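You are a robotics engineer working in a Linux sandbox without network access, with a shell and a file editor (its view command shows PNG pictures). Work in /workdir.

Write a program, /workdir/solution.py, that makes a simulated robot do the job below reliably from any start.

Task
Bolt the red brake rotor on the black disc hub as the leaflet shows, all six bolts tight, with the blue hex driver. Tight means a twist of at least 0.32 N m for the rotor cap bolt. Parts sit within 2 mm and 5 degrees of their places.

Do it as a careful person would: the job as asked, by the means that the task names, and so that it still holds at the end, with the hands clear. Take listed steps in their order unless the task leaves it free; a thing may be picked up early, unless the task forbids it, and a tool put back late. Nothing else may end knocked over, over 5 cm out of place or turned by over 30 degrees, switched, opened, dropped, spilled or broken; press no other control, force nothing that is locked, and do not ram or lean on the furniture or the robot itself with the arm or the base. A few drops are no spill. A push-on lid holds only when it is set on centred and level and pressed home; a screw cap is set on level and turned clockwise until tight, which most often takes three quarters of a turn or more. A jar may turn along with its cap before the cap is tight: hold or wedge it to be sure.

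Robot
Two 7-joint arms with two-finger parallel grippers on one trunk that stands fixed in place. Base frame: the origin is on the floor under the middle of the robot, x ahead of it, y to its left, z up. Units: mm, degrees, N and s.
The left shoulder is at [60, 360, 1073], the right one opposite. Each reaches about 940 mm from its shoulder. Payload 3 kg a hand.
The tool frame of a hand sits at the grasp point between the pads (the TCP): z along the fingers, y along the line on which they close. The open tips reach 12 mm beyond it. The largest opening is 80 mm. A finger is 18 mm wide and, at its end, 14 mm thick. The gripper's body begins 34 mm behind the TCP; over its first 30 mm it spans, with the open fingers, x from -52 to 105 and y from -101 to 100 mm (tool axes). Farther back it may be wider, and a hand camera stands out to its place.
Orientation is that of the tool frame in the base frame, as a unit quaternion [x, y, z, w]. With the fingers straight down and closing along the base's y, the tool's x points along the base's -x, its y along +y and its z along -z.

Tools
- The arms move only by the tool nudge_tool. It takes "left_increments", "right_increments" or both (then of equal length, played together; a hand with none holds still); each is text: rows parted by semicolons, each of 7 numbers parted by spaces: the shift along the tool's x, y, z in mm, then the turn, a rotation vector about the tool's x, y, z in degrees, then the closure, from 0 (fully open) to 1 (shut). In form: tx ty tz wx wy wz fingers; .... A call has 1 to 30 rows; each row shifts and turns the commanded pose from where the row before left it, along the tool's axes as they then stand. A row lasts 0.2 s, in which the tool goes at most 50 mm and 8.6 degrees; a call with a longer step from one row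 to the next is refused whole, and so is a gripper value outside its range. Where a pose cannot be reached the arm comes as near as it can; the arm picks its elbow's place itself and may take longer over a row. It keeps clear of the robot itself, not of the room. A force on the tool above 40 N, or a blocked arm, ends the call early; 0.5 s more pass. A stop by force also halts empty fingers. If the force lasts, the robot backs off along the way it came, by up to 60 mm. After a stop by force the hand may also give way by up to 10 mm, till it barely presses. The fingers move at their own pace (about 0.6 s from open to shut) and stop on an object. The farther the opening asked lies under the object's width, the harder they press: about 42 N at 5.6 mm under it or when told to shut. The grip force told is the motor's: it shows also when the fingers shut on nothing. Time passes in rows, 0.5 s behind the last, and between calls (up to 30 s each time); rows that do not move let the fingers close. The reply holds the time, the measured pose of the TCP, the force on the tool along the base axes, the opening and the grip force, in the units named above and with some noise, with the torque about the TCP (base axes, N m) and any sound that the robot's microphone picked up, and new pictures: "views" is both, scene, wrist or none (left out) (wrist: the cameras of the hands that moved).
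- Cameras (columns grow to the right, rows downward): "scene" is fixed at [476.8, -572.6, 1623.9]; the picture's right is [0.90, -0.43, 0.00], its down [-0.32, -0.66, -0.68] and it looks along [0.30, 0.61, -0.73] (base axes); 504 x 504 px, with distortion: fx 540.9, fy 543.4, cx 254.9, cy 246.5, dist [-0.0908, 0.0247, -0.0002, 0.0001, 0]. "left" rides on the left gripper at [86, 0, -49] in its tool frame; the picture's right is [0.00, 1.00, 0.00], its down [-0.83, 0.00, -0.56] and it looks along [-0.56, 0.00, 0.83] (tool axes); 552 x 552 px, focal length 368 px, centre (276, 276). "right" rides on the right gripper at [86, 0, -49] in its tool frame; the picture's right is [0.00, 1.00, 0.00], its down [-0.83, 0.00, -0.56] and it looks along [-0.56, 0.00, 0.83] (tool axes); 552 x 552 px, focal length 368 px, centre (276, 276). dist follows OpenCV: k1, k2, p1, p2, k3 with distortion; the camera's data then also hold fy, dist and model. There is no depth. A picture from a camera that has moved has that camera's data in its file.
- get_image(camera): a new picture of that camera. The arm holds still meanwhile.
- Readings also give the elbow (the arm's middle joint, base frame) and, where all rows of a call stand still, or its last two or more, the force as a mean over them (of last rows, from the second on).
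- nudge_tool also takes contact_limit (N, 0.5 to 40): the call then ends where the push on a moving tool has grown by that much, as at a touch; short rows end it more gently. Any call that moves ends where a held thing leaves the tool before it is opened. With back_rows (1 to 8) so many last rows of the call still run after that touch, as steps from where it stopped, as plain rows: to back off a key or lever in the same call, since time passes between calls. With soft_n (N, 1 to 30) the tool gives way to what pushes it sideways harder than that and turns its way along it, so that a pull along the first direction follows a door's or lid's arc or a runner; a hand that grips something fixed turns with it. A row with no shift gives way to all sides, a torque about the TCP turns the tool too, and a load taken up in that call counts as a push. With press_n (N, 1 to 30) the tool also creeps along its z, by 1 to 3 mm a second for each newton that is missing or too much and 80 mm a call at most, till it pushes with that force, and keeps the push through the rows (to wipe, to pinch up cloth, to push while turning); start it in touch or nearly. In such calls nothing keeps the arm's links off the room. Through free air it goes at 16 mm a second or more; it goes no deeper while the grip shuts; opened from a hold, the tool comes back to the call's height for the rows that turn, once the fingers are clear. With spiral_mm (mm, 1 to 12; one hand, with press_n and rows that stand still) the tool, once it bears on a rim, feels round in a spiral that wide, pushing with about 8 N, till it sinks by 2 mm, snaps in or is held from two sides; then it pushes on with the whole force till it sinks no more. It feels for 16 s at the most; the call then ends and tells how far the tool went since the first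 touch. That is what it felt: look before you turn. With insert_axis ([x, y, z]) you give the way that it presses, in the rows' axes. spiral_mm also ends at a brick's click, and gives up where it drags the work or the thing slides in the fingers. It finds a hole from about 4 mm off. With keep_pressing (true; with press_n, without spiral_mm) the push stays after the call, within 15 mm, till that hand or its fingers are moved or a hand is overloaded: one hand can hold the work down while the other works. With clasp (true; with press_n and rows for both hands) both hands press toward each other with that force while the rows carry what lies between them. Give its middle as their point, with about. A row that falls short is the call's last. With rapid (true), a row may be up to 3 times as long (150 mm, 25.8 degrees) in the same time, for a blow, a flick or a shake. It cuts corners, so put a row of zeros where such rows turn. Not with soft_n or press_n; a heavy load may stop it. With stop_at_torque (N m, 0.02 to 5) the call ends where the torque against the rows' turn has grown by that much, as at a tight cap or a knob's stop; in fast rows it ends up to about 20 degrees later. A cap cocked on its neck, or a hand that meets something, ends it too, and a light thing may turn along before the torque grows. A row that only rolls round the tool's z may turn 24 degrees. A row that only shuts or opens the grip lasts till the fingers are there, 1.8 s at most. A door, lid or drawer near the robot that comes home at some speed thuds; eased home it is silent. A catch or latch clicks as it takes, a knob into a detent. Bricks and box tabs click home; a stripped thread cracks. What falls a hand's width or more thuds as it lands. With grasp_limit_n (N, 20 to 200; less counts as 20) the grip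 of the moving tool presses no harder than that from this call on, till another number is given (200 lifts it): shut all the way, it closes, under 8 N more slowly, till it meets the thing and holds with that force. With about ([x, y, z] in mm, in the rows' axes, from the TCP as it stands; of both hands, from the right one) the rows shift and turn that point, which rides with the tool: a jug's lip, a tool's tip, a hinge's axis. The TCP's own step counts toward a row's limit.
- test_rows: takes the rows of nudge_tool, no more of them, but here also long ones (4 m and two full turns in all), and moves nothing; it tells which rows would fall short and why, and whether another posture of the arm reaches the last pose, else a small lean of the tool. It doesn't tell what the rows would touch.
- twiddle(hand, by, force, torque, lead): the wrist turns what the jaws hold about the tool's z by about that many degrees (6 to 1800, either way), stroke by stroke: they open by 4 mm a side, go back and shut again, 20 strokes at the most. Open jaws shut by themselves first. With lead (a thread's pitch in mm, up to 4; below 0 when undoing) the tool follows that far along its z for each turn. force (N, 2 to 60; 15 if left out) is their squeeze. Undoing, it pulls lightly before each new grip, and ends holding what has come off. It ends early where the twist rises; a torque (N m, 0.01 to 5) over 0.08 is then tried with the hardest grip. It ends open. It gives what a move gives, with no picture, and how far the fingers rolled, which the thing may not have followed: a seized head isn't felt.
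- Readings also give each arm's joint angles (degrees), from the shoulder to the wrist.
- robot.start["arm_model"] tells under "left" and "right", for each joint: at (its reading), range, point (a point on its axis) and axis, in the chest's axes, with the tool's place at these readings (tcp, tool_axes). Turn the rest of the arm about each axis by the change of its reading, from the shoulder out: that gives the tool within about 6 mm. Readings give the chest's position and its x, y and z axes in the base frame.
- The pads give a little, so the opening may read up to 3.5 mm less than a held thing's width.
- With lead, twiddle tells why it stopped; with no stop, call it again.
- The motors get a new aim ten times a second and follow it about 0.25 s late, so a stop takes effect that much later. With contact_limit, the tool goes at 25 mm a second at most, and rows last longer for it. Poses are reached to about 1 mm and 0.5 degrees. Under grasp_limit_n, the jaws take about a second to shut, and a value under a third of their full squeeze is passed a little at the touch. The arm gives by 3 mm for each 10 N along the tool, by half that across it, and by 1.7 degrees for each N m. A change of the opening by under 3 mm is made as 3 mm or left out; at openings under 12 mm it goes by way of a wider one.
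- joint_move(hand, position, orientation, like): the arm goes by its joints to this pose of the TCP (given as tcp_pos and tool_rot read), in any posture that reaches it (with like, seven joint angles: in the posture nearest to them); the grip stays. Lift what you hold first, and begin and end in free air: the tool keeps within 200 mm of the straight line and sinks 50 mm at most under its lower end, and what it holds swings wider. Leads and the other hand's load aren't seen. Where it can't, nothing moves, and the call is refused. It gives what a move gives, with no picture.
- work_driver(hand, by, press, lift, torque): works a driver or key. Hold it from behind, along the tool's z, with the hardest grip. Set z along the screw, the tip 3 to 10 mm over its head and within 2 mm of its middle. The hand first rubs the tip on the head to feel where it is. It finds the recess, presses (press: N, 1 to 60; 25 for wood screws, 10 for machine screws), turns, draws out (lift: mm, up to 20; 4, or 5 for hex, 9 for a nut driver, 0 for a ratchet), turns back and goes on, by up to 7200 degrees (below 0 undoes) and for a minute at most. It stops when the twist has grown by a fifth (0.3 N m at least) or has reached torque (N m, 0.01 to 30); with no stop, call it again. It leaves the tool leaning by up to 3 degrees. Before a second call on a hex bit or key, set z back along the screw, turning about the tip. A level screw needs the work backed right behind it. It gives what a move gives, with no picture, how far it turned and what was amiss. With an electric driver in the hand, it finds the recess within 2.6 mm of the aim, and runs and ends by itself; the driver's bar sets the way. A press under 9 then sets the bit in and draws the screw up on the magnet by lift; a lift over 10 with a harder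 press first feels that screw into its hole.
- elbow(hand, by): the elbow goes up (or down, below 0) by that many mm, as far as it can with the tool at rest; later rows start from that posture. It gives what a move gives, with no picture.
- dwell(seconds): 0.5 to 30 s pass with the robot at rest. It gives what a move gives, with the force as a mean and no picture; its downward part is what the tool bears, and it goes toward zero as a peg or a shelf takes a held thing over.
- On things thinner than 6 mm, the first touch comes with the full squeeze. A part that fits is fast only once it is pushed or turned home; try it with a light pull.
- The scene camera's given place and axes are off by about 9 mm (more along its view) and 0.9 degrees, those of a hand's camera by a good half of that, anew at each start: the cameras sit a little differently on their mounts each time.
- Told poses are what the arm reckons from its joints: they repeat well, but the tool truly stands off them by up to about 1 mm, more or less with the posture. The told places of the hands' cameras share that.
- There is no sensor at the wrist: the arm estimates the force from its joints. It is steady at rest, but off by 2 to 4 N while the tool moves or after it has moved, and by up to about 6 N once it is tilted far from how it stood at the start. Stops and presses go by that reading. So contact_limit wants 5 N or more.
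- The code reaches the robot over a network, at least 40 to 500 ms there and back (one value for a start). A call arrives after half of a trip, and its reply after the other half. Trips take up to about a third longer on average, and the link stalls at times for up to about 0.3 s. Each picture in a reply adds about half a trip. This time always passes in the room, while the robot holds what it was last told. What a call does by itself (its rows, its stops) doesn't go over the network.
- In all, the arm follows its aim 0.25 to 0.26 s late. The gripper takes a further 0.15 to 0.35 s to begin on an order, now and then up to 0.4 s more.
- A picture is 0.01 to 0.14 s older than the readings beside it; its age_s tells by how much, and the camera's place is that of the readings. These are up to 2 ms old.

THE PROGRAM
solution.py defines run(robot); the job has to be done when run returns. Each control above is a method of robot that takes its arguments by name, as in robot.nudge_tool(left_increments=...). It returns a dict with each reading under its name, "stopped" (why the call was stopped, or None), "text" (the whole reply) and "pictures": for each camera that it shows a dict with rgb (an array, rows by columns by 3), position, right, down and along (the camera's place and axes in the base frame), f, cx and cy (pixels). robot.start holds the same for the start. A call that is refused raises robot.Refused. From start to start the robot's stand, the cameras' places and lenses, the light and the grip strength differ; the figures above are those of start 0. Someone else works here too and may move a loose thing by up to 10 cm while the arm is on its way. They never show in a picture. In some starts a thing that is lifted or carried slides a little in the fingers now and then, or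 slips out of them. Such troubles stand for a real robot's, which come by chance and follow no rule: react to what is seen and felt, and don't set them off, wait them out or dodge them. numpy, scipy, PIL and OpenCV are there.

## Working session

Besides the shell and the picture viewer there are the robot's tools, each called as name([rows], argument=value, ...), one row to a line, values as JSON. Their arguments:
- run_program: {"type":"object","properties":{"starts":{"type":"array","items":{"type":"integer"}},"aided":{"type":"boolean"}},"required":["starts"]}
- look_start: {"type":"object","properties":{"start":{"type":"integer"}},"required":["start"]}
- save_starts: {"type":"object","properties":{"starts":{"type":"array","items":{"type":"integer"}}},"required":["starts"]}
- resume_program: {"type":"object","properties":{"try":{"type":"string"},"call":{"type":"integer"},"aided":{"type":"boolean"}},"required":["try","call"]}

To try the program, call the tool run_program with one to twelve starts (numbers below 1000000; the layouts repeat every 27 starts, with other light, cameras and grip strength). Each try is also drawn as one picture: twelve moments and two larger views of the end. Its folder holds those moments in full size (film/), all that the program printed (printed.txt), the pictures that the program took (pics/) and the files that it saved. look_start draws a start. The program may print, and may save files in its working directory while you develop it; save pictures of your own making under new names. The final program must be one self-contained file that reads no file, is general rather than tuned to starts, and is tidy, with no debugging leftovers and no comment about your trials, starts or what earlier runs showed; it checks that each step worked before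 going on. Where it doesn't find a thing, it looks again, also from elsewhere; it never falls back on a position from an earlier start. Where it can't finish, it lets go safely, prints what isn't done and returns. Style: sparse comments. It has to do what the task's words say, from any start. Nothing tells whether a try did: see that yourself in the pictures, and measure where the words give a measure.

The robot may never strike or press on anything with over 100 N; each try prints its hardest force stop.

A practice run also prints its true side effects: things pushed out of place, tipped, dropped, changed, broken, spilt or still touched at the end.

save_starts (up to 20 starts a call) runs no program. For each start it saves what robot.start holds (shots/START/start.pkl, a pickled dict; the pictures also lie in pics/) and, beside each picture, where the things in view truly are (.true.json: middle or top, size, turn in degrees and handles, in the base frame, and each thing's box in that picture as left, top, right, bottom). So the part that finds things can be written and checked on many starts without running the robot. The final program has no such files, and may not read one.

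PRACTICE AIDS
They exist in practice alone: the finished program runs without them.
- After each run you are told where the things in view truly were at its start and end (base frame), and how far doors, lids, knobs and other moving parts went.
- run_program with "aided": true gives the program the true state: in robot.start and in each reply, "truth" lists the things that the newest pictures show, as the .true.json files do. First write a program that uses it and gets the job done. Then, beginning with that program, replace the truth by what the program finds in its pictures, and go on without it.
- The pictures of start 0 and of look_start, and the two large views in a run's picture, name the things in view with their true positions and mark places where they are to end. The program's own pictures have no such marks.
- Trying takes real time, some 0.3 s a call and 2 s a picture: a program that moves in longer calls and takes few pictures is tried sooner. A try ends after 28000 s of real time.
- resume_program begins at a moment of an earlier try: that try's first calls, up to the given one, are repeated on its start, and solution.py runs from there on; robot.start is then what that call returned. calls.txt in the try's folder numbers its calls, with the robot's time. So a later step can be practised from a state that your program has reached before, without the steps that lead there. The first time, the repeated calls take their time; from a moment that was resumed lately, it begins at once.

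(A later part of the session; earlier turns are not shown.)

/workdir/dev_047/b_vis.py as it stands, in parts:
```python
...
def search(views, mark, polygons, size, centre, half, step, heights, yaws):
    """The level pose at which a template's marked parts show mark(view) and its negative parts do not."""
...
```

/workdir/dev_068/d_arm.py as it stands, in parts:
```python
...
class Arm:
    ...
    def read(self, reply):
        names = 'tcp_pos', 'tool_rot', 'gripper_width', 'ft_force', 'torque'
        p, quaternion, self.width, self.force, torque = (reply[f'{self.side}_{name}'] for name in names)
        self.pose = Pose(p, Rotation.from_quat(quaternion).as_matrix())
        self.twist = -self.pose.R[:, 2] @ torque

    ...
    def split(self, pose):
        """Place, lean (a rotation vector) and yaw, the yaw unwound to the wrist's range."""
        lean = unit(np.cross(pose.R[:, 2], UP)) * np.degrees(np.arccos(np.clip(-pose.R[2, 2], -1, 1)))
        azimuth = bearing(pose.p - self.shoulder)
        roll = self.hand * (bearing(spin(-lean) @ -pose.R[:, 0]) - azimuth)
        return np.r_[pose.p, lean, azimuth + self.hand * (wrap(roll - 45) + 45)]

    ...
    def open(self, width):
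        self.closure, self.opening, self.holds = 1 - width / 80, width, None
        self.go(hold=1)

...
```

run_program(starts=[248,249,250,251,252,253,254,255,256,257,258,259], aided=false)

```text
start 248: the program ran to its end; ended at 1546 s after 739 calls; force stops 0; side effects: none; picture: runs/070_start248/film.png
truly, at the start (base frame, mm): red brake rotor middle [760.0, 190.0, 838.0], turned -70.0 degrees; rotor cap bolt middle [690.0, -80.0, 825.0], turned -90.0 degrees; rotor cap bolt middle [690.0, -108.0, 825.0], turned -90.0 degrees; rotor cap bolt middle [690.0, -136.0, 825.0], turned -90.0 degrees; rotor cap bolt middle [690.0, -164.0, 825.0], turned -90.0 degrees; rotor cap bolt middle [690.0, -192.0, 825.0], turned -90.0 degrees; rotor cap bolt middle [690.0, -220.0, 825.0], turned -90.0 degrees; blue hex driver middle [800.0, -170.0, 871.0], turned -90.0 degrees; green star driver middle [730.0, 479.0, 806.0], turned -90.0 degrees; rotor job board middle [740.0, 20.0, 824.0], turned -90.0 degrees; black disc hub middle [785.0, 20.0, 877.0], turned -90.0 degrees
truly, at the end (base frame, mm): red brake rotor middle [655.0, 47.0, 931.0], turned -94.0 degrees; rotor cap bolt middle [635.0, 38.0, 931.0], turned 10.0 degrees; rotor cap bolt middle [672.0, 34.0, 931.0], turned -58.0 degrees; rotor cap bolt middle [637.0, 60.0, 931.0], turned -85.0 degrees; rotor cap bolt middle [675.0, 56.0, 931.0], turned -86.0 degrees; rotor cap bolt middle [652.0, 25.0, 931.0], turned -14.0 degrees
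tighten: the driver is not in the fingers
at call 396 769.2
Done: the rotor is on the hub and its six bolts are tight.

start 249: the program ran to its end; ended at 1174 s after 555 calls; force stops 0; side effects: none; picture: runs/070_start249/film.png
truly, at the start (base frame, mm): red brake rotor middle [760.0, 240.0, 838.0], turned -70.0 degrees; rotor cap bolt middle [690.0, -30.0, 825.0], turned -90.0 degrees; rotor cap bolt middle [690.0, -58.0, 825.0], turned -90.0 degrees; rotor cap bolt middle [690.0, -86.0, 825.0], turned -90.0 degrees; rotor cap bolt middle [690.0, -114.0, 825.0], turned -90.0 degrees; rotor cap bolt middle [690.0, -142.0, 825.0], turned -90.0 degrees; rotor cap bolt middle [690.0, -170.0, 825.0], turned -90.0 degrees; blue hex driver middle [800.0, -120.0, 871.0], turned -90.0 degrees; black disc hub middle [785.0, 70.0, 877.0], turned -90.0 degrees; rotor job board middle [740.0, 70.0, 824.0], turned -90.0 degrees; green star driver middle [730.0, 529.0, 806.0], turned -90.0 degrees
truly, at the end (base frame, mm): red brake rotor middle [653.0, 97.0, 931.0], turned -91.0 degrees; rotor cap bolt middle [633.0, 88.0, 931.0], turned -1.0 degrees; rotor cap bolt middle [634.0, 110.0, 931.0], turned -81.0 degrees; rotor cap bolt middle [672.0, 107.0, 931.0], turned -68.0 degrees; rotor cap bolt middle [651.0, 75.0, 931.0], turned -11.0 degrees
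Done: the rotor is on the hub and its six bolts are tight.

start 250: the program ran to its end; ended at 1265 s after 552 calls; force stops 0; side effects: none; picture: runs/070_start250/film.png
truly, at the start (base frame, mm): red brake rotor middle [660.0, 190.0, 838.0], turned -70.0 degrees; rotor cap bolt middle [590.0, -80.0, 825.0], turned -90.0 degrees; rotor cap bolt middle [590.0, -108.0, 825.0], turned -90.0 degrees; rotor cap bolt middle [590.0, -136.0, 825.0], turned -90.0 degrees; rotor cap bolt middle [590.0, -164.0, 825.0], turned -90.0 degrees; rotor cap bolt middle [590.0, -192.0, 825.0], turned -90.0 degrees; rotor cap bolt middle [590.0, -220.0, 825.0], turned -90.0 degrees; blue hex driver middle [700.0, -170.0, 871.0], turned -90.0 degrees; black disc hub middle [685.0, 20.0, 877.0], turned -90.0 degrees; rotor job board middle [640.0, 20.0, 824.0], turned -90.0 degrees; green star driver middle [630.0, 479.0, 806.0], turned -90.0 degrees; rotor leaflet middle [860.0, -230.0, 933.0], turned -90.0 degrees
truly, at the end (base frame, mm): red brake rotor middle [686.0, 20.0, 931.0], turned -91.0 degrees; rotor cap bolt middle [666.0, 11.0, 931.0], turned -70.0 degrees; rotor cap bolt middle [704.0, 8.0, 931.0], turned -126.0 degrees; rotor cap bolt middle [687.0, 42.0, 931.0], turned -8.0 degrees; rotor cap bolt middle [668.0, 33.0, 931.0], turned -118.0 degrees; rotor cap bolt middle [706.0, 30.0, 931.0], turned -70.0 degrees; rotor cap bolt middle [684.0, -2.0, 931.0], turned -9.0 degrees; green star driver middle [630.0, 479.0, 806.0], turned -90.0 degrees; blue hex driver middle [698.0, -171.0, 871.0], turned -90.0 degrees
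Done: the rotor is on the hub and its six bolts are tight.

start 251: the program ran to its end; ended at 1161 s after 577 calls; force stops 1, the hardest at 40 N; side effects: none; picture: runs/070_start251/film.png
truly, at the start (base frame, mm): red brake rotor middle [710.0, 190.0, 838.0], turned -70.0 degrees; rotor cap bolt middle [640.0, -80.0, 825.0], turned -90.0 degrees; rotor cap bolt middle [640.0, -108.0, 825.0], turned -90.0 degrees; rotor cap bolt middle [640.0, -136.0, 825.0], turned -90.0 degrees; rotor cap bolt middle [640.0, -164.0, 825.0], turned -90.0 degrees; rotor cap bolt middle [640.0, -192.0, 825.0], turned -90.0 degrees; rotor cap bolt middle [640.0, -220.0, 825.0], turned -90.0 degrees; blue hex driver middle [750.0, -170.0, 871.0], turned -90.0 degrees; black disc hub middle [735.0, 20.0, 877.0], turned -90.0 degrees; rotor job board middle [690.0, 20.0, 824.0], turned -90.0 degrees; green star driver middle [680.0, 479.0, 806.0], turned -90.0 degrees
truly, at the end (base frame, mm): red brake rotor middle [698.0, 35.0, 931.0], turned -91.0 degrees; rotor cap bolt middle [700.0, 57.0, 931.0], turned 56.0 degrees; rotor cap bolt middle [680.0, 47.0, 931.0], turned -81.0 degrees; rotor cap bolt middle [718.0, 45.0, 931.0], turned -69.0 degrees; rotor cap bolt middle [697.0, 13.0, 931.0], turned -7.0 degrees
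truly, parts that move: mountain bike axle turns from 0 (shut) to 360 (open) degrees: -0 at the start, -0 to -0 on the way, -0 at the end
Done: the rotor is on the hub and its six bolts are tight.

start 252: the program ran to its end; ended at 1103 s after 558 calls; force stops 0; side effects: none; picture: runs/070_start252/film.png
truly, at the start (base frame, mm): red brake rotor middle [710.0, 140.0, 838.0], turned -70.0 degrees; rotor cap bolt middle [640.0, -130.0, 825.0], turned -90.0 degrees; rotor cap bolt middle [640.0, -158.0, 825.0], turned -90.0 degrees; rotor cap bolt middle [640.0, -186.0, 825.0], turned -90.0 degrees; rotor cap bolt middle [640.0, -214.0, 825.0], turned -90.0 degrees; rotor cap bolt middle [640.0, -242.0, 825.0], turned -90.0 degrees; rotor cap bolt middle [640.0, -270.0, 825.0], turned -90.0 degrees; black disc hub middle [735.0, -30.0, 877.0], turned -90.0 degrees; rotor job board middle [690.0, -30.0, 824.0], turned -90.0 degrees; blue hex driver middle [750.0, -220.0, 871.0], turned -90.0 degrees; green star driver middle [680.0, 429.0, 806.0], turned -90.0 degrees
truly, at the end (base frame, mm): red brake rotor middle [737.0, -30.0, 931.0], turned -91.0 degrees; rotor cap bolt middle [717.0, -39.0, 931.0], turned -86.0 degrees; rotor cap bolt middle [755.0, -42.0, 931.0], turned -128.0 degrees; rotor cap bolt middle [739.0, -8.0, 931.0], turned -9.0 degrees; rotor cap bolt middle [719.0, -18.0, 931.0], turned -80.0 degrees; rotor cap bolt middle [757.0, -20.0, 931.0], turned -72.0 degrees; rotor cap bolt middle [735.0, -52.0, 931.0], turned -8.0 degrees; green star driver middle [680.0, 429.0, 806.0], turned -90.0 degrees
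truly, parts that move: mountain bike axle turns from 0 (shut) to 360 (open) degrees: -0 at the start, -0 to -0 on the way, -0 at the end
Done: the rotor is on the hub and its six bolts are tight.

start 253: the program ran to its end; ended at 1519 s after 659 calls; force stops 0; side effects: none; picture: runs/070_start253/film.png
truly, at the start (base frame, mm): red brake rotor middle [810.0, 140.0, 838.0], turned -70.0 degrees; rotor cap bolt middle [740.0, -130.0, 825.0], turned -90.0 degrees; rotor cap bolt middle [740.0, -158.0, 825.0], turned -90.0 degrees; rotor cap bolt middle [740.0, -186.0, 825.0], turned -90.0 degrees; rotor cap bolt middle [740.0, -214.0, 825.0], turned -90.0 degrees; rotor cap bolt middle [740.0, -242.0, 825.0], turned -90.0 degrees; rotor cap bolt middle [740.0, -270.0, 825.0], turned -90.0 degrees; blue hex driver middle [850.0, -220.0, 871.0], turned -90.0 degrees; black disc hub middle [835.0, -30.0, 877.0], turned -90.0 degrees; rotor job board middle [790.0, -30.0, 824.0], turned -90.0 degrees
truly, at the end (base frame, mm): red brake rotor middle [706.0, -4.0, 931.0], turned -92.0 degrees; rotor cap bolt middle [685.0, -13.0, 931.0], turned 4.0 degrees; rotor cap bolt middle [723.0, -16.0, 931.0], turned -75.0 degrees; rotor cap bolt middle [725.0, 6.0, 931.0], turned -74.0 degrees; rotor cap bolt middle [703.0, -26.0, 931.0], turned -15.0 degrees
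tighten: the driver has slid in the fingers
at call 232 496.4
Done: the rotor is on the hub and its six bolts are tight.

start 254: the program ran to its end; ended at 1154 s after 561 calls; force stops 0; side effects: none; picture: runs/070_start254/film.png
truly, at the start (base frame, mm): red brake rotor middle [760.0, 190.0, 838.0], turned -70.0 degrees; rotor cap bolt middle [690.0, -80.0, 825.0], turned -90.0 degrees; rotor cap bolt middle [690.0, -108.0, 825.0], turned -90.0 degrees; rotor cap bolt middle [690.0, -136.0, 825.0], turned -90.0 degrees; rotor cap bolt middle [690.0, -164.0, 825.0], turned -90.0 degrees; rotor cap bolt middle [690.0, -192.0, 825.0], turned -90.0 degrees; rotor cap bolt middle [690.0, -220.0, 825.0], turned -90.0 degrees; blue hex driver middle [800.0, -170.0, 871.0], turned -90.0 degrees; black disc hub middle [785.0, 20.0, 877.0], turned -90.0 degrees; rotor job board middle [740.0, 20.0, 824.0], turned -90.0 degrees; rotor leaflet middle [960.0, -230.0, 933.0], turned -90.0 degrees; green star driver middle [730.0, 479.0, 806.0], turned -90.0 degrees
truly, at the end (base frame, mm): red brake rotor middle [653.0, 48.0, 931.0], turned -91.0 degrees; rotor cap bolt middle [633.0, 39.0, 931.0], turned 13.0 degrees; rotor cap bolt middle [671.0, 36.0, 931.0], turned -50.0 degrees; rotor cap bolt middle [654.0, 70.0, 931.0], turned -117.0 degrees; rotor cap bolt middle [635.0, 61.0, 931.0], turned -53.0 degrees; rotor cap bolt middle [673.0, 58.0, 931.0], turned -65.0 degrees; rotor cap bolt middle [652.0, 26.0, 931.0], turned -6.0 degrees
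Done: the rotor is on the hub and its six bolts are tight.

start 255: the program ran to its end; ended at 1388 s after 590 calls; force stops 0; side effects: none; picture: runs/070_start255/film.png
truly, at the start (base frame, mm): red brake rotor middle [660.0, 190.0, 838.0], turned -70.0 degrees; rotor cap bolt middle [590.0, -80.0, 825.0], turned -90.0 degrees; rotor cap bolt middle [590.0, -108.0, 825.0], turned -90.0 degrees; rotor cap bolt middle [590.0, -136.0, 825.0], turned -90.0 degrees; rotor cap bolt middle [590.0, -164.0, 825.0], turned -90.0 degrees; rotor cap bolt middle [590.0, -192.0, 825.0], turned -90.0 degrees; rotor cap bolt middle [590.0, -220.0, 825.0], turned -90.0 degrees; blue hex driver middle [700.0, -170.0, 871.0], turned -90.0 degrees; rotor leaflet middle [860.0, -230.0, 933.0], turned -90.0 degrees; black disc hub middle [685.0, 20.0, 877.0], turned -90.0 degrees; rotor job board middle [640.0, 20.0, 824.0], turned -90.0 degrees; green star driver middle [630.0, 479.0, 806.0], turned -90.0 degrees
truly, at the end (base frame, mm): red brake rotor middle [686.0, 22.0, 931.0], turned -92.0 degrees; rotor cap bolt middle [667.0, 12.0, 931.0], turned 73.0 degrees; rotor cap bolt middle [705.0, 9.0, 931.0], turned -134.0 degrees; rotor cap bolt middle [688.0, 44.0, 931.0], turned -11.0 degrees; rotor cap bolt middle [668.0, 34.0, 931.0], turned -72.0 degrees; rotor cap bolt middle [706.0, 31.0, 931.0], turned -70.0 degrees; rotor cap bolt middle [685.0, 0.0, 931.0], turned -13.0 degrees; green star driver middle [630.0, 479.0, 806.0], turned -90.0 degrees; blue hex driver middle [700.0, -169.0, 871.0], turned -90.0 degrees
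Done: the rotor is on the hub and its six bolts are tight.

start 256: the program ran to its end; ended at 1419 s after 605 calls; force stops 0; side effects: none; picture: runs/070_start256/film.png
truly, at the start (base frame, mm): red brake rotor middle [710.0, 190.0, 838.0], turned -70.0 degrees; rotor cap bolt middle [640.0, -80.0, 825.0], turned -90.0 degrees; rotor cap bolt middle [640.0, -108.0, 825.0], turned -90.0 degrees; rotor cap bolt middle [640.0, -136.0, 825.0], turned -90.0 degrees; rotor cap bolt middle [640.0, -164.0, 825.0], turned -90.0 degrees; rotor cap bolt middle [640.0, -192.0, 825.0], turned -90.0 degrees; rotor cap bolt middle [640.0, -220.0, 825.0], turned -90.0 degrees; blue hex driver middle [750.0, -170.0, 871.0], turned -90.0 degrees; black disc hub middle [735.0, 20.0, 877.0], turned -90.0 degrees; rotor job board middle [690.0, 20.0, 824.0], turned -90.0 degrees; rotor leaflet middle [910.0, -230.0, 933.0], turned -90.0 degrees; green star driver middle [680.0, 479.0, 806.0], turned -90.0 degrees
truly, at the end (base frame, mm): red brake rotor middle [696.0, 39.0, 931.0], turned -90.0 degrees; rotor cap bolt middle [677.0, 29.0, 931.0], turned 62.0 degrees; rotor cap bolt middle [698.0, 61.0, 931.0], turned 61.0 degrees; rotor cap bolt middle [678.0, 51.0, 931.0], turned -76.0 degrees; rotor cap bolt middle [716.0, 49.0, 931.0], turned -69.0 degrees; rotor cap bolt middle [695.0, 17.0, 931.0], turned -4.0 degrees; green star driver middle [680.0, 479.0, 806.0], turned -90.0 degrees
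Done: the rotor is on the hub and its six bolts are tight.

start 257: the program ran to its end; ended at 1268 s after 596 calls; force stops 0; side effects: none; picture: runs/070_start257/film.png
truly, at the start (base frame, mm): red brake rotor middle [710.0, 140.0, 838.0], turned -70.0 degrees; rotor cap bolt middle [640.0, -130.0, 825.0], turned -90.0 degrees; rotor cap bolt middle [640.0, -158.0, 825.0], turned -90.0 degrees; rotor cap bolt middle [640.0, -186.0, 825.0], turned -90.0 degrees; rotor cap bolt middle [640.0, -214.0, 825.0], turned -90.0 degrees; rotor cap bolt middle [640.0, -242.0, 825.0], turned -90.0 degrees; rotor cap bolt middle [640.0, -270.0, 825.0], turned -90.0 degrees; blue hex driver middle [750.0, -220.0, 871.0], turned -90.0 degrees; green star driver middle [680.0, 429.0, 806.0], turned -90.0 degrees; black disc hub middle [735.0, -30.0, 877.0], turned -90.0 degrees; rotor job board middle [690.0, -30.0, 824.0], turned -90.0 degrees
truly, at the end (base frame, mm): red brake rotor middle [736.0, -30.0, 931.0], turned -90.0 degrees; rotor cap bolt middle [716.0, -40.0, 931.0], turned 83.0 degrees; rotor cap bolt middle [754.0, -42.0, 931.0], turned -122.0 degrees; rotor cap bolt middle [737.0, -8.0, 931.0], turned -5.0 degrees; rotor cap bolt middle [718.0, -18.0, 931.0], turned -112.0 degrees; rotor cap bolt middle [756.0, -20.0, 931.0], turned -66.0 degrees; rotor cap bolt middle [735.0, -52.0, 931.0], turned -4.0 degrees
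Done: the rotor is on the hub and its six bolts are tight.

start 258: the program ran to its end; ended at 1290 s after 642 calls; force stops 0; side effects: none; picture: runs/070_start258/film.png
truly, at the start (base frame, mm): red brake rotor middle [810.0, 140.0, 838.0], turned -70.0 degrees; rotor cap bolt middle [740.0, -130.0, 825.0], turned -90.0 degrees; rotor cap bolt middle [740.0, -158.0, 825.0], turned -90.0 degrees; rotor cap bolt middle [740.0, -186.0, 825.0], turned -90.0 degrees; rotor cap bolt middle [740.0, -214.0, 825.0], turned -90.0 degrees; rotor cap bolt middle [740.0, -242.0, 825.0], turned -90.0 degrees; rotor cap bolt middle [740.0, -270.0, 825.0], turned -90.0 degrees; green star driver middle [780.0, 429.0, 806.0], turned -90.0 degrees; blue hex driver middle [850.0, -220.0, 871.0], turned -90.0 degrees; rotor job board middle [790.0, -30.0, 824.0], turned -90.0 degrees; black disc hub middle [835.0, -30.0, 877.0], turned -90.0 degrees
truly, at the end (base frame, mm): red brake rotor middle [704.0, -3.0, 931.0], turned -87.0 degrees; rotor cap bolt middle [685.0, -13.0, 931.0], turned 16.0 degrees; rotor cap bolt middle [723.0, -14.0, 931.0], turned -43.0 degrees; rotor cap bolt middle [685.0, 9.0, 931.0], turned -61.0 degrees; rotor cap bolt middle [723.0, 8.0, 931.0], turned -57.0 degrees; rotor cap bolt middle [704.0, -25.0, 931.0], turned 4.0 degrees
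move_hub: the fingers do not come free of the hub
at call 58 107.6
Done: the rotor is on the hub and its six bolts are tight.

start 259: the program ran to its end; ended at 1147 s after 553 calls; force stops 0; side effects: none; picture: runs/070_start259/film.png
truly, at the start (base frame, mm): red brake rotor middle [760.0, 190.0, 838.0], turned -70.0 degrees; rotor cap bolt middle [690.0, -80.0, 825.0], turned -90.0 degrees; rotor cap bolt middle [690.0, -108.0, 825.0], turned -90.0 degrees; rotor cap bolt middle [690.0, -136.0, 825.0], turned -90.0 degrees; rotor cap bolt middle [690.0, -164.0, 825.0], turned -90.0 degrees; rotor cap bolt middle [690.0, -192.0, 825.0], turned -90.0 degrees; rotor cap bolt middle [690.0, -220.0, 825.0], turned -90.0 degrees; green star driver middle [730.0, 479.0, 806.0], turned -90.0 degrees; blue hex driver middle [800.0, -170.0, 871.0], turned -90.0 degrees; black disc hub middle [785.0, 20.0, 877.0], turned -90.0 degrees; rotor job board middle [740.0, 20.0, 824.0], turned -90.0 degrees
truly, at the end (base frame, mm): red brake rotor middle [652.0, 47.0, 931.0], turned -91.0 degrees; rotor cap bolt middle [632.0, 38.0, 931.0], turned -4.0 degrees; rotor cap bolt middle [670.0, 35.0, 931.0], turned -54.0 degrees; rotor cap bolt middle [634.0, 60.0, 931.0], turned -83.0 degrees; rotor cap bolt middle [672.0, 57.0, 931.0], turned -65.0 degrees; rotor cap bolt middle [650.0, 25.0, 931.0], turned -6.0 degrees
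truly, parts that move: mountain bike axle turns from 0 (shut) to 360 (open) degrees: -0 at the start, -0 to -0 on the way, -0 at the end
Done: the rotor is on the hub and its six bolts are tight.
```

```bash
cd /workdir; n=$(grep -n "TROUBLE" runs/070_start258/trace.txt | head -1 | cut -d: -f1); sed -n "$((n-22)),$((n+14))p" runs/070_start258/trace.txt | cut -c1-200; echo; grep -B6 -A5 "passed its limit" runs/070_start251/trace.txt | cut -c1-200; echo; grep -h " head " runs/070_*/trace.txt | awk '{print $0}' | sed 's/.*head//' | tr -d '[]' | awk '{z=$4; if(z<mn||!n)mn=z; if(z>mx)mx=z; n++} END{print n,mn,mx}'
```

```text
  39   61.6 place [703.37  -3.55 930.42] 3.33
  40   63.6     r go 1 <816.00 -51.70 1018.60 y-126.79 t10.27> e [-0.02  0.2   0.19] f [-1.50 -0.10 -0.70] tw -0.19 w 80.20 g 0.10  
  41   66.4     r go 11 <791.80 -48.60 931.80 y-157.09 t40.00> e [-0.99  0.04  0.43] f [-2.40 -3.60 0.00] tw -0.07 w 80.20 g 0.10  
  42   66.4     look 16 e [-0.99  0.04  0.43] [ 0.07  0.03 -0.02]
  42   66.4 seen hub <835.92 -29.73 930.20 y-30.12 t0.00> 0.63 moved [ 0.55  0.82 -0.22] tried 0
  43   70.3     r go 16 <819.70 -37.40 896.20 y-157.24 t39.90> e [-0.26 -0.89 -0.48] f [-1.90 -3.70 -1.60] tw -0.23 w 80.20 g 0.10  
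  44   71.3     r go 2 <819.70 -37.30 896.60 y-157.14 t40.02> e [-0.26 -0.79 -0.08] f [-2.00 -3.50 -1.60] tw -0.23 w 80.20 g 0.00  
  45   72.5     r go 3 <819.70 -37.30 896.50 y-157.14 t40.02> e [-0.26 -0.79 -0.18] f [-2.00 -3.50 -1.60] tw -0.20 w 80.20 g 0.10  
  46   73.6     r go 3 <820.30 -36.20 896.50 y-157.14 t40.02> e [ 0.34  0.31 -0.18] f [-1.90 -2.60 -1.50] tw -0.21 w 80.20 g 0.10  
  47   75.5     r go 1 <820.30 -36.20 896.40 y-157.10 t39.89> e [ 0.17  0.16 -0.19] f [-1.80 -2.40 -1.50] tw -0.21 w 37.60 g 0.10  
  48   80.5     r go 18 <822.90 -34.20 924.60 y-156.82 t39.82> e [ 0.18  1.14 -0.08] f [-2.10 -1.60 -20.30] tw -0.41 w 45.20 g 21.60  
  48   80.5 borne 18.80 45.20
  49   86.4     r go 23 <709.90 -27.60 923.10 y-156.82 t39.82> e [ 0.4   0.34 -1.8 ] f [-1.40 -3.00 -19.40] tw -0.30 w 45.20 g 20.70  
  50   88.2     r go 6 <709.70 -0.50 923.30 y-156.82 t39.82> e [ 0.2   0.44 -1.6 ] f [-3.50 -2.80 -20.60] tw -0.29 w 45.20 g 21.30  
  51   94.2     r go 24 <689.90 -12.80 908.60 y-157.49 t40.07> e [ 2.49 -2.47  3.92] f [-1.00 -9.00 -11.00] tw -0.18 w 40.30 g 5.20  
  52   96.3     r go 5 <690.20 -18.00 902.80 y-157.94 t40.88> e [ 6.47 -6.11  7.12] f [-2.30 -16.90 2.70] tw -0.22 w 41.00 g 7.10  
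  53   97.7     r go 4 <689.60 -17.50 901.80 y-157.48 t40.73> e [ 5.87 -5.61  6.12] f [2.70 -20.60 6.70] tw -0.19 w 42.60 g 9.80  
  54   99.1     r go 4 <683.70 -14.10 896.80 y-157.52 t39.66> e [-0.03 -2.21  1.12] f [-6.90 -22.70 5.10] tw -0.27 w 41.80 g 7.60  
  55  101.5     r go 1 <684.30 -13.90 899.90 y-158.71 t40.13> e [ 0.59 -0.9   3.66] f [-4.50 -0.50 -8.10] tw -0.25 w 78.70 g 0.00  
  56  103.5     r go 12 <669.50 -8.60 900.40 y-156.46 t39.32> e [0. 0. 0.] f [-4.90 -3.20 -0.90] tw -0.15 w 79.40 g 0.00 stopped in row 6 (right hand): the force on the tool changed by as much as was 
  57  105.3     r go 9 <663.40 -16.60 916.70 y-156.69 t39.60> e [0. 0. 0.] f [-7.80 -5.70 4.20] tw -0.12 w 79.40 g 0.60 stopped in row 6 (right hand): the force on the tool changed by as much as was a
  58  107.6     r go 5 <658.50 -22.50 925.20 y-156.33 t39.70> e [ 1.39  0.71 -4.95] f [-2.00 -2.20 -0.90] tw 0.11 w 79.40 g 0.10  
  58  107.6 ##### TROUBLE the fingers do not come free of the hub
  58  107.6 ===== trouble
  61  109.3     l go 1 <400.50 401.20 1149.90 y179.66 t0.16> e [-0.7  0.5 -0.1] f [0.40 0.90 0.90] tw -0.11 w 68.00 g 0.00  
  62  110.1     l go 1 <399.00 400.60 1150.00 y-179.77 t0.16> e [-1.   0.6  0. ] f [0.80 1.50 1.00] tw -0.11 w 68.00 g 0.20  
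  63  110.9     l go 1 <399.00 400.70 1149.90 y-179.89 t0.16> e [-1.   0.7 -0.1] f [0.80 1.60 1.10] tw -0.11 w 68.00 g 0.10  
  64  111.7     r go 1 <658.60 -22.50 925.30 y-156.33 t39.70> e [0.1 0.  0.1] f [-2.00 -2.30 -0.90] tw 0.12 w 79.40 g 0.00  
  65  115.0     r go 13 <397.50 -400.00 1147.30 y180.00 t0.57> e [-2.5  0.  -2.7] f [-0.70 0.30 -1.10] tw -0.10 w 79.40 g 0.00  
  66  116.2     r go 1 <397.60 -400.00 1147.30 y180.00 t0.49> e [-2.4  0.  -2.7] f [-0.50 0.30 -1.10] tw -0.09 w 68.40 g 0.10  
  67  118.8     l go 10 <593.50 150.60 1135.40 y170.82 t0.00> e [-0.55  0.17  0.01] f [-1.10 -0.20 0.50] tw -0.08 w 68.00 g 0.10  
  68  118.8     look 17 e [-0.55  0.17  0.01] [-0.1  -0.07  0.09]
  69  120.8     l go 7 <608.70 177.70 1135.60 y-150.20 t0.11> e [-0.46  0.91  0.21] f [-0.60 -1.20 0.00] tw -0.00 w 68.00 g 0.00  
  70  120.8     look 18 e [-0.46  0.91  0.21] [-0.06 -0.15  0.06]
  71  123.6     l go 10 <767.50 157.00 930.00 y164.03 t12.14> e [-0.1   0.21 -0.7 ] f [0.50 -0.60 0.30] tw -0.01 w 68.00 g 0.10  
  72  123.6     look 19 e [-0.1   0.21 -0.7 ] [ 0.07 -0.18  0.06]
  73  126.7     l go 12 <801.90 110.30 943.30 y-146.03 t0.23> e [ 0.12  0.06 -0.16] f [0.30 2.20 0.30] tw -0.04 w 68.00 g 0.10  

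 332  645.1     r go 1 <750.80 -170.00 956.10 y-90.16 t0.49> e [1.9 0.  0. ] f [-1.10 -1.30 1.70] tw -0.03 w 14.10 g 0.10  
 333  650.7     r go 25 <640.40 -136.50 855.00 y120.10 t0.23> e [ 1.05 -0.27 -0.37] f [-1.20 -1.00 -0.50] tw -0.11 w 14.10 g 0.10  
 334  650.7     look 48 e [ 1.05 -0.27 -0.37] [0.02 0.16 0.06]
 334  650.7 seen rack <639.95 -150.34 826.57 y-0.01 t0.00> 0.86 moved [ 0.59 -0.11  0.  ] tried 0
 334  650.7 seen bolt <640.02 -136.24 831.57 y0.00 t0.00> 0.85 moved [0.07 0.1  0.  ] tried 0
 335  652.2     r go 4 <640.30 -135.90 842.40 y120.10 t0.23> e [0.28 0.34 0.03] f [-1.20 1.00 0.70] tw -0.05 w 14.10 g 0.10  
 336  654.0     r go 13 <640.50 -135.90 839.40 y120.10 t0.23> e [0. 0. 0.] f [-0.40 0.00 0.30] tw -0.04 w 14.10 g 0.00 stopped in row 7 (right hand): the force on the tool passed its limit at 40 N (th
 337  655.5     r go 9 <640.50 -135.80 839.30 y120.10 t0.23> e [0. 0. 0.] f [-0.90 0.70 1.10] tw -0.03 w 13.90 g 0.00 stopped in row 5 (right hand): the force on the tool changed by as much as was ask
 337  655.5 felt [ 0.48  0.44 -0.07]
 338  656.3     r go 1 <640.50 -136.30 840.20 y120.10 t0.23> e [ 0.  -0.5  0.1] f [-1.20 0.20 -0.10] tw -0.03 w 14.10 g 0.10  
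 339  657.4     r go 1 <640.50 -136.30 840.10 y120.10 t0.23> e [ 0.  -0.5  0. ] f [-1.00 0.60 0.00] tw -0.03 w 6.70 g 37.10  
 340  658.2     r go 1 <640.60 -136.30 840.10 y120.10 t0.23> e [ 0.1 -0.5  0. ] f [-1.30 0.40 -0.10] tw -0.03 w 6.70 g 37.00  

72 4.98 5.39
```

```bash
cd /workdir; python3 - <<'E'
import glob,re
import numpy as np
for f in sorted(glob.glob('runs/0[5-7]*/trace.txt')):
    if int(f[5:8])<56: continue
    L=open(f).read().split('\n')
    for i,l in enumerate(L):
        if ' borne ' in l:
            out=[]
            for m in L[i+1:i+16]:
                if '=====' in m: break
                r=re.search(r'<(.*?) y(.*?) t.*e \[(.*?)\] f \[(.*?)\].* w (\S+) g (\S+)',m)
                if r: out.append((np.array(r[3].split(),float),np.array(r[4].split(),float),float(r[5]),float(r[6]),float(r[2]),r[1]))
            if not out: continue
            fl=max(np.hypot(*o[1][:2]) for o in out); el=max(np.hypot(*o[0][:2]) for o in out); ez=max(o[0][2] for o in out)
            print(f[5:17],l.split('borne')[1],'g',out[0][3],'yaw',out[0][4],'n',len(out),'flat %.1f  miss %.1f  ez %.1f'%(fl,el,ez), out[-1][5])
E
```

```text
056_start200  20.70 37.70 g 0.2 yaw -152.3 n 8 flat 2.3  miss 3.0  ez 1.0 607.30 24.30 930.50
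056_start202  19.40 38.10 g 0.9 yaw -150.77 n 8 flat 4.3  miss 3.7  ez 0.2 656.30 9.80 929.90
056_start204  18.10 37.20 g 0.0 yaw -157.05 n 8 flat 2.7  miss 2.3  ez -0.1 657.30 -23.40 929.70
056_start205  20.10 38.10 g 1.0 yaw -152.4 n 8 flat 4.4  miss 3.9  ez 0.9 608.30 23.10 929.40
056_start207  20.10 38.10 g 0.0 yaw -150.81 n 8 flat 2.1  miss 3.7  ez 0.0 655.70 11.10 928.10
056_start209  19.70 37.60 g 0.0 yaw -157.0 n 8 flat 2.3  miss 2.7  ez -0.1 656.10 -23.80 929.10
056_start210  20.20 38.10 g 0.4 yaw -152.2 n 8 flat 4.4  miss 3.3  ez 1.3 608.40 24.10 930.50
059_start212  20.80 37.50 g 0.1 yaw -157.23 n 8 flat 2.3  miss 2.7  ez -0.0 657.20 -22.90 929.70
059_start213  21.50 38.20 g 0.8 yaw -152.41 n 8 flat 3.7  miss 2.1  ez 1.4 609.30 22.60 930.30
059_start214  19.70 38.40 g 1.9 yaw -157.14 n 8 flat 1.4  miss 3.4  ez 0.3 656.90 -23.00 929.50
059_start215  20.10 38.50 g 1.2 yaw -152.53 n 8 flat 2.6  miss 3.3  ez 0.6 608.20 24.40 930.40
059_start216  22.10 38.10 g 0.1 yaw -149.72 n 8 flat 2.1  miss 2.6  ez 0.1 609.60 70.80 928.80
059_start218  22.00 38.40 g 0.6 yaw -150.55 n 8 flat 5.0  miss 4.1  ez 0.1 655.30 10.50 930.00
059_start220  19.00 38.20 g 2.6 yaw -157.23 n 8 flat 3.4  miss 3.2  ez -0.2 656.20 -23.00 929.10
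059_start221  21.10 38.20 g 0.6 yaw -152.67 n 8 flat 1.6  miss 3.7  ez 0.2 608.60 22.30 929.50
059_start222  21.20 37.90 g 0.1 yaw -149.48 n 8 flat 3.3  miss 3.1  ez 0.3 610.60 71.70 930.30
062_start160  12.80 38.20 g 0.8 yaw -157.77 n 10 flat 7.7  miss 3.4  ez 2.4 668.00 -49.30 926.20
062_start160  20.70 38.00 g 0.2 yaw -155.01 n 8 flat 2.2  miss 2.3  ez 0.4 656.50 -23.00 929.50
062_start161  19.50 38.30 g 1.1 yaw -152.52 n 8 flat 4.1  miss 4.0  ez 0.3 608.40 24.00 929.70
062_start162  20.00 38.20 g 0.2 yaw -149.36 n 8 flat 1.7  miss 2.9  ez 0.8 606.80 71.90 929.60
062_start164  20.30 38.00 g 1.1 yaw -150.61 n 8 flat 2.5  miss 3.0  ez 0.6 655.20 11.00 930.10
062_start166  19.00 38.50 g 0.7 yaw -156.44 n 8 flat 4.7  miss 2.9  ez 0.2 657.10 -22.90 929.70
062_start167  21.80 38.60 g 0.5 yaw -152.28 n 8 flat 2.6  miss 3.7  ez 0.5 607.60 23.90 929.10
063_start160  19.20 39.00 g 16.1 yaw -157.36 n 11 flat 8.5  miss 2.7  ez 3.6 654.20 -21.10 923.90
063_start160  18.60 38.50 g 0.0 yaw -152.42 n 8 flat 3.3  miss 3.4  ez 0.2 657.70 -26.40 929.40
063_start161  21.40 38.30 g 0.1 yaw -152.68 n 8 flat 2.9  miss 4.0  ez 1.3 608.70 23.00 930.10
063_start162  21.90 38.20 g 0.3 yaw -149.47 n 8 flat 1.8  miss 1.9  ez 1.4 607.00 68.70 930.50
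063_start164  21.60 38.00 g 0.4 yaw -150.27 n 8 flat 3.6  miss 3.7  ez 0.3 654.90 10.70 929.20
063_start166  19.10 38.40 g 0.6 yaw -156.91 n 8 flat 4.0  miss 2.4  ez 0.3 656.30 -22.20 929.60
063_start167  21.20 38.40 g 0.0 yaw -152.42 n 8 flat 2.9  miss 2.8  ez 0.8 608.60 23.00 929.10
063_start168  20.30 38.20 g 0.1 yaw -148.88 n 8 flat 4.7  miss 4.0  ez 0.0 609.70 71.40 929.50
063_start170  19.90 38.50 g 0.1 yaw -150.96 n 8 flat 1.6  miss 3.9  ez 0.2 656.20 10.50 931.10
064_start160  20.40 35.20 g 2.4 yaw -157.02 n 8 flat 2.3  miss 3.2  ez 0.5 657.10 -22.00 930.00
064_start161  19.90 38.30 g 0.7 yaw -152.8 n 8 flat 3.2  miss 3.4  ez 1.2 607.90 23.00 930.30
064_start162  21.70 38.00 g 0.0 yaw -149.23 n 8 flat 3.6  miss 3.4  ez 1.2 610.40 71.70 930.50
064_start164  18.50 38.00 g 0.5 yaw -150.43 n 8 flat 2.3  miss 3.3  ez 0.2 655.80 10.20 929.60
064_start166  18.00 38.60 g 0.0 yaw -157.18 n 8 flat 4.1  miss 3.1  ez -0.2 657.00 -23.00 929.40
064_start167  17.80 38.40 g 0.0 yaw -152.3 n 8 flat 3.4  miss 3.3  ez 0.3 607.10 23.50 928.80
064_start168  18.20 38.50 g 0.0 yaw -149.42 n 8 flat 3.0  miss 2.4  ez 0.3 609.20 70.70 929.30
064_start170  21.60 38.50 g 0.2 yaw -150.64 n 8 flat 2.3  miss 3.9  ez 0.5 656.00 10.80 931.30
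065_start172  18.40 39.20 g 0.5 yaw -158.06 n 9 flat 4.7  miss 3.0  ez 0.4 714.90 -53.20 929.80
065_start172  19.30 37.80 g 0.6 yaw -156.54 n 8 flat 3.3  miss 2.9  ez 0.3 659.90 -20.40 929.80
065_start173  20.00 38.50 g 0.2 yaw -151.69 n 8 flat 2.8  miss 2.5  ez 0.5 608.90 24.10 930.30
065_start175  21.10 38.40 g 0.4 yaw -150.64 n 8 flat 3.4  miss 4.1  ez 0.3 655.70 9.90 929.90
065_start177  21.20 37.60 g 0.0 yaw -157.03 n 8 flat 4.4  miss 3.4  ez 0.5 657.30 -23.30 930.10
065_start178  19.40 38.90 g 1.3 yaw -152.45 n 8 flat 3.1  miss 3.4  ez 1.3 608.80 24.40 929.80
065_start180  20.70 38.30 g 1.1 yaw -150.56 n 8 flat 4.2  miss 2.8  ez 0.6 654.90 10.40 930.10
065_start182  20.00 38.10 g 2.4 yaw -156.74 n 8 flat 2.5  miss 2.3  ez 0.6 656.60 -23.20 928.90
065_start183  19.90 38.80 g 0.1 yaw -152.03 n 8 flat 3.4  miss 3.7  ez 0.7 609.80 23.30 931.20
066_start224  19.50 38.00 g 2.1 yaw -150.64 n 8 flat 2.1  miss 3.3  ez 0.1 655.50 11.40 930.10
066_start226  20.70 37.80 g 0.1 yaw -157.15 n 8 flat 2.8  miss 3.6  ez 0.7 656.40 -22.20 930.20
066_start227  18.10 38.50 g 1.1 yaw -152.07 n 8 flat 2.0  miss 3.0  ez 0.8 608.10 23.40 930.00
066_start229  21.80 38.20 g 0.0 yaw -150.67 n 7 flat 3.5  miss 2.9  ez 0.2 654.60 13.00 928.30
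066_start231  19.00 38.40 g 2.3 yaw -156.83 n 8 flat 3.5  miss 3.1  ez 0.1 657.10 -22.80 929.40
066_start232  21.10 38.50 g 0.1 yaw -152.15 n 8 flat 2.7  miss 3.5  ez 0.3 608.50 24.00 929.70
066_start234  20.40 38.00 g 0.3 yaw -150.57 n 8 flat 3.5  miss 3.8  ez 0.3 654.40 10.50 930.10
067_start185  20.20 38.60 g 2.6 yaw -157.16 n 7 flat 3.8  miss 3.2  ez -0.6 657.30 -23.10 928.40
067_start186  20.20 38.00 g 1.9 yaw -152.33 n 8 flat 2.4  miss 3.7  ez 0.3 608.60 24.30 929.30
067_start187  20.10 42.80 g 19.1 yaw -156.94 n 8 flat 6.8  miss 4.3  ez 2.4 660.00 -26.50 927.60
067_start188  19.90 38.40 g 0.1 yaw -152.47 n 8 flat 4.1  miss 3.0  ez 1.5 608.30 25.50 928.60
067_start189  19.10 38.40 g 0.3 yaw -149.3 n 8 flat 4.4  miss 2.9  ez -0.2 609.40 71.30 929.30
067_start191  22.10 38.10 g 0.5 yaw -150.55 n 8 flat 3.9  miss 2.5  ez 0.6 654.80 10.30 929.70
067_start193  20.30 37.60 g 0.0 yaw -156.59 n 8 flat 6.3  miss 4.3  ez 0.3 656.30 -22.10 929.50
067_start194  18.00 38.40 g 0.7 yaw -152.48 n 8 flat 3.3  miss 2.7  ez 0.8 609.10 23.70 932.20
067_start195  20.30 37.80 g 0.6 yaw -149.55 n 8 flat 1.8  miss 3.4  ez 0.9 609.90 71.50 930.40
069_start239  20.30 38.50 g 0.1 yaw -157.14 n 8 flat 1.7  miss 3.9  ez -0.2 656.40 -23.30 929.10
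069_start241  21.50 37.80 g 0.0 yaw -157.14 n 8 flat 3.3  miss 3.3  ez 0.4 656.60 -22.70 930.00
069_start247  18.20 38.60 g 2.2 yaw -157.25 n 8 flat 2.1  miss 4.0  ez 0.3 657.50 -22.10 929.30
070_start248  20.50 38.40 g 0.2 yaw -152.37 n 8 flat 2.8  miss 3.7  ez 0.6 608.80 24.10 930.30
070_start249  22.60 38.00 g 1.6 yaw -149.71 n 8 flat 2.8  miss 3.7  ez 1.3 610.00 72.10 929.40
070_start251  19.70 38.20 g 1.4 yaw -150.57 n 8 flat 2.6  miss 3.2  ez 0.6 656.90 10.40 929.10
070_start253  19.70 38.20 g 2.0 yaw -156.84 n 8 flat 2.7  miss 2.0  ez 0.7 657.30 -23.00 930.40
070_start254  22.80 38.40 g 1.1 yaw -152.43 n 8 flat 2.2  miss 3.2  ez 1.1 608.80 24.00 930.00
070_start256  21.10 38.20 g 0.0 yaw -150.57 n 8 flat 3.5  miss 3.1  ez 0.3 652.40 13.30 929.90
070_start258  18.80 45.20 g 20.7 yaw -156.82 n 10 flat 23.7  miss 8.9  ez 7.1 658.50 -22.50 925.20
070_start258  19.50 38.40 g 1.3 yaw -153.01 n 8 flat 4.3  miss 3.4  ez 0.5 658.50 -25.30 930.50
070_start259  20.50 38.50 g 0.5 yaw -152.26 n 8 flat 3.4  miss 2.9  ez 1.1 608.70 24.40 931.30
```

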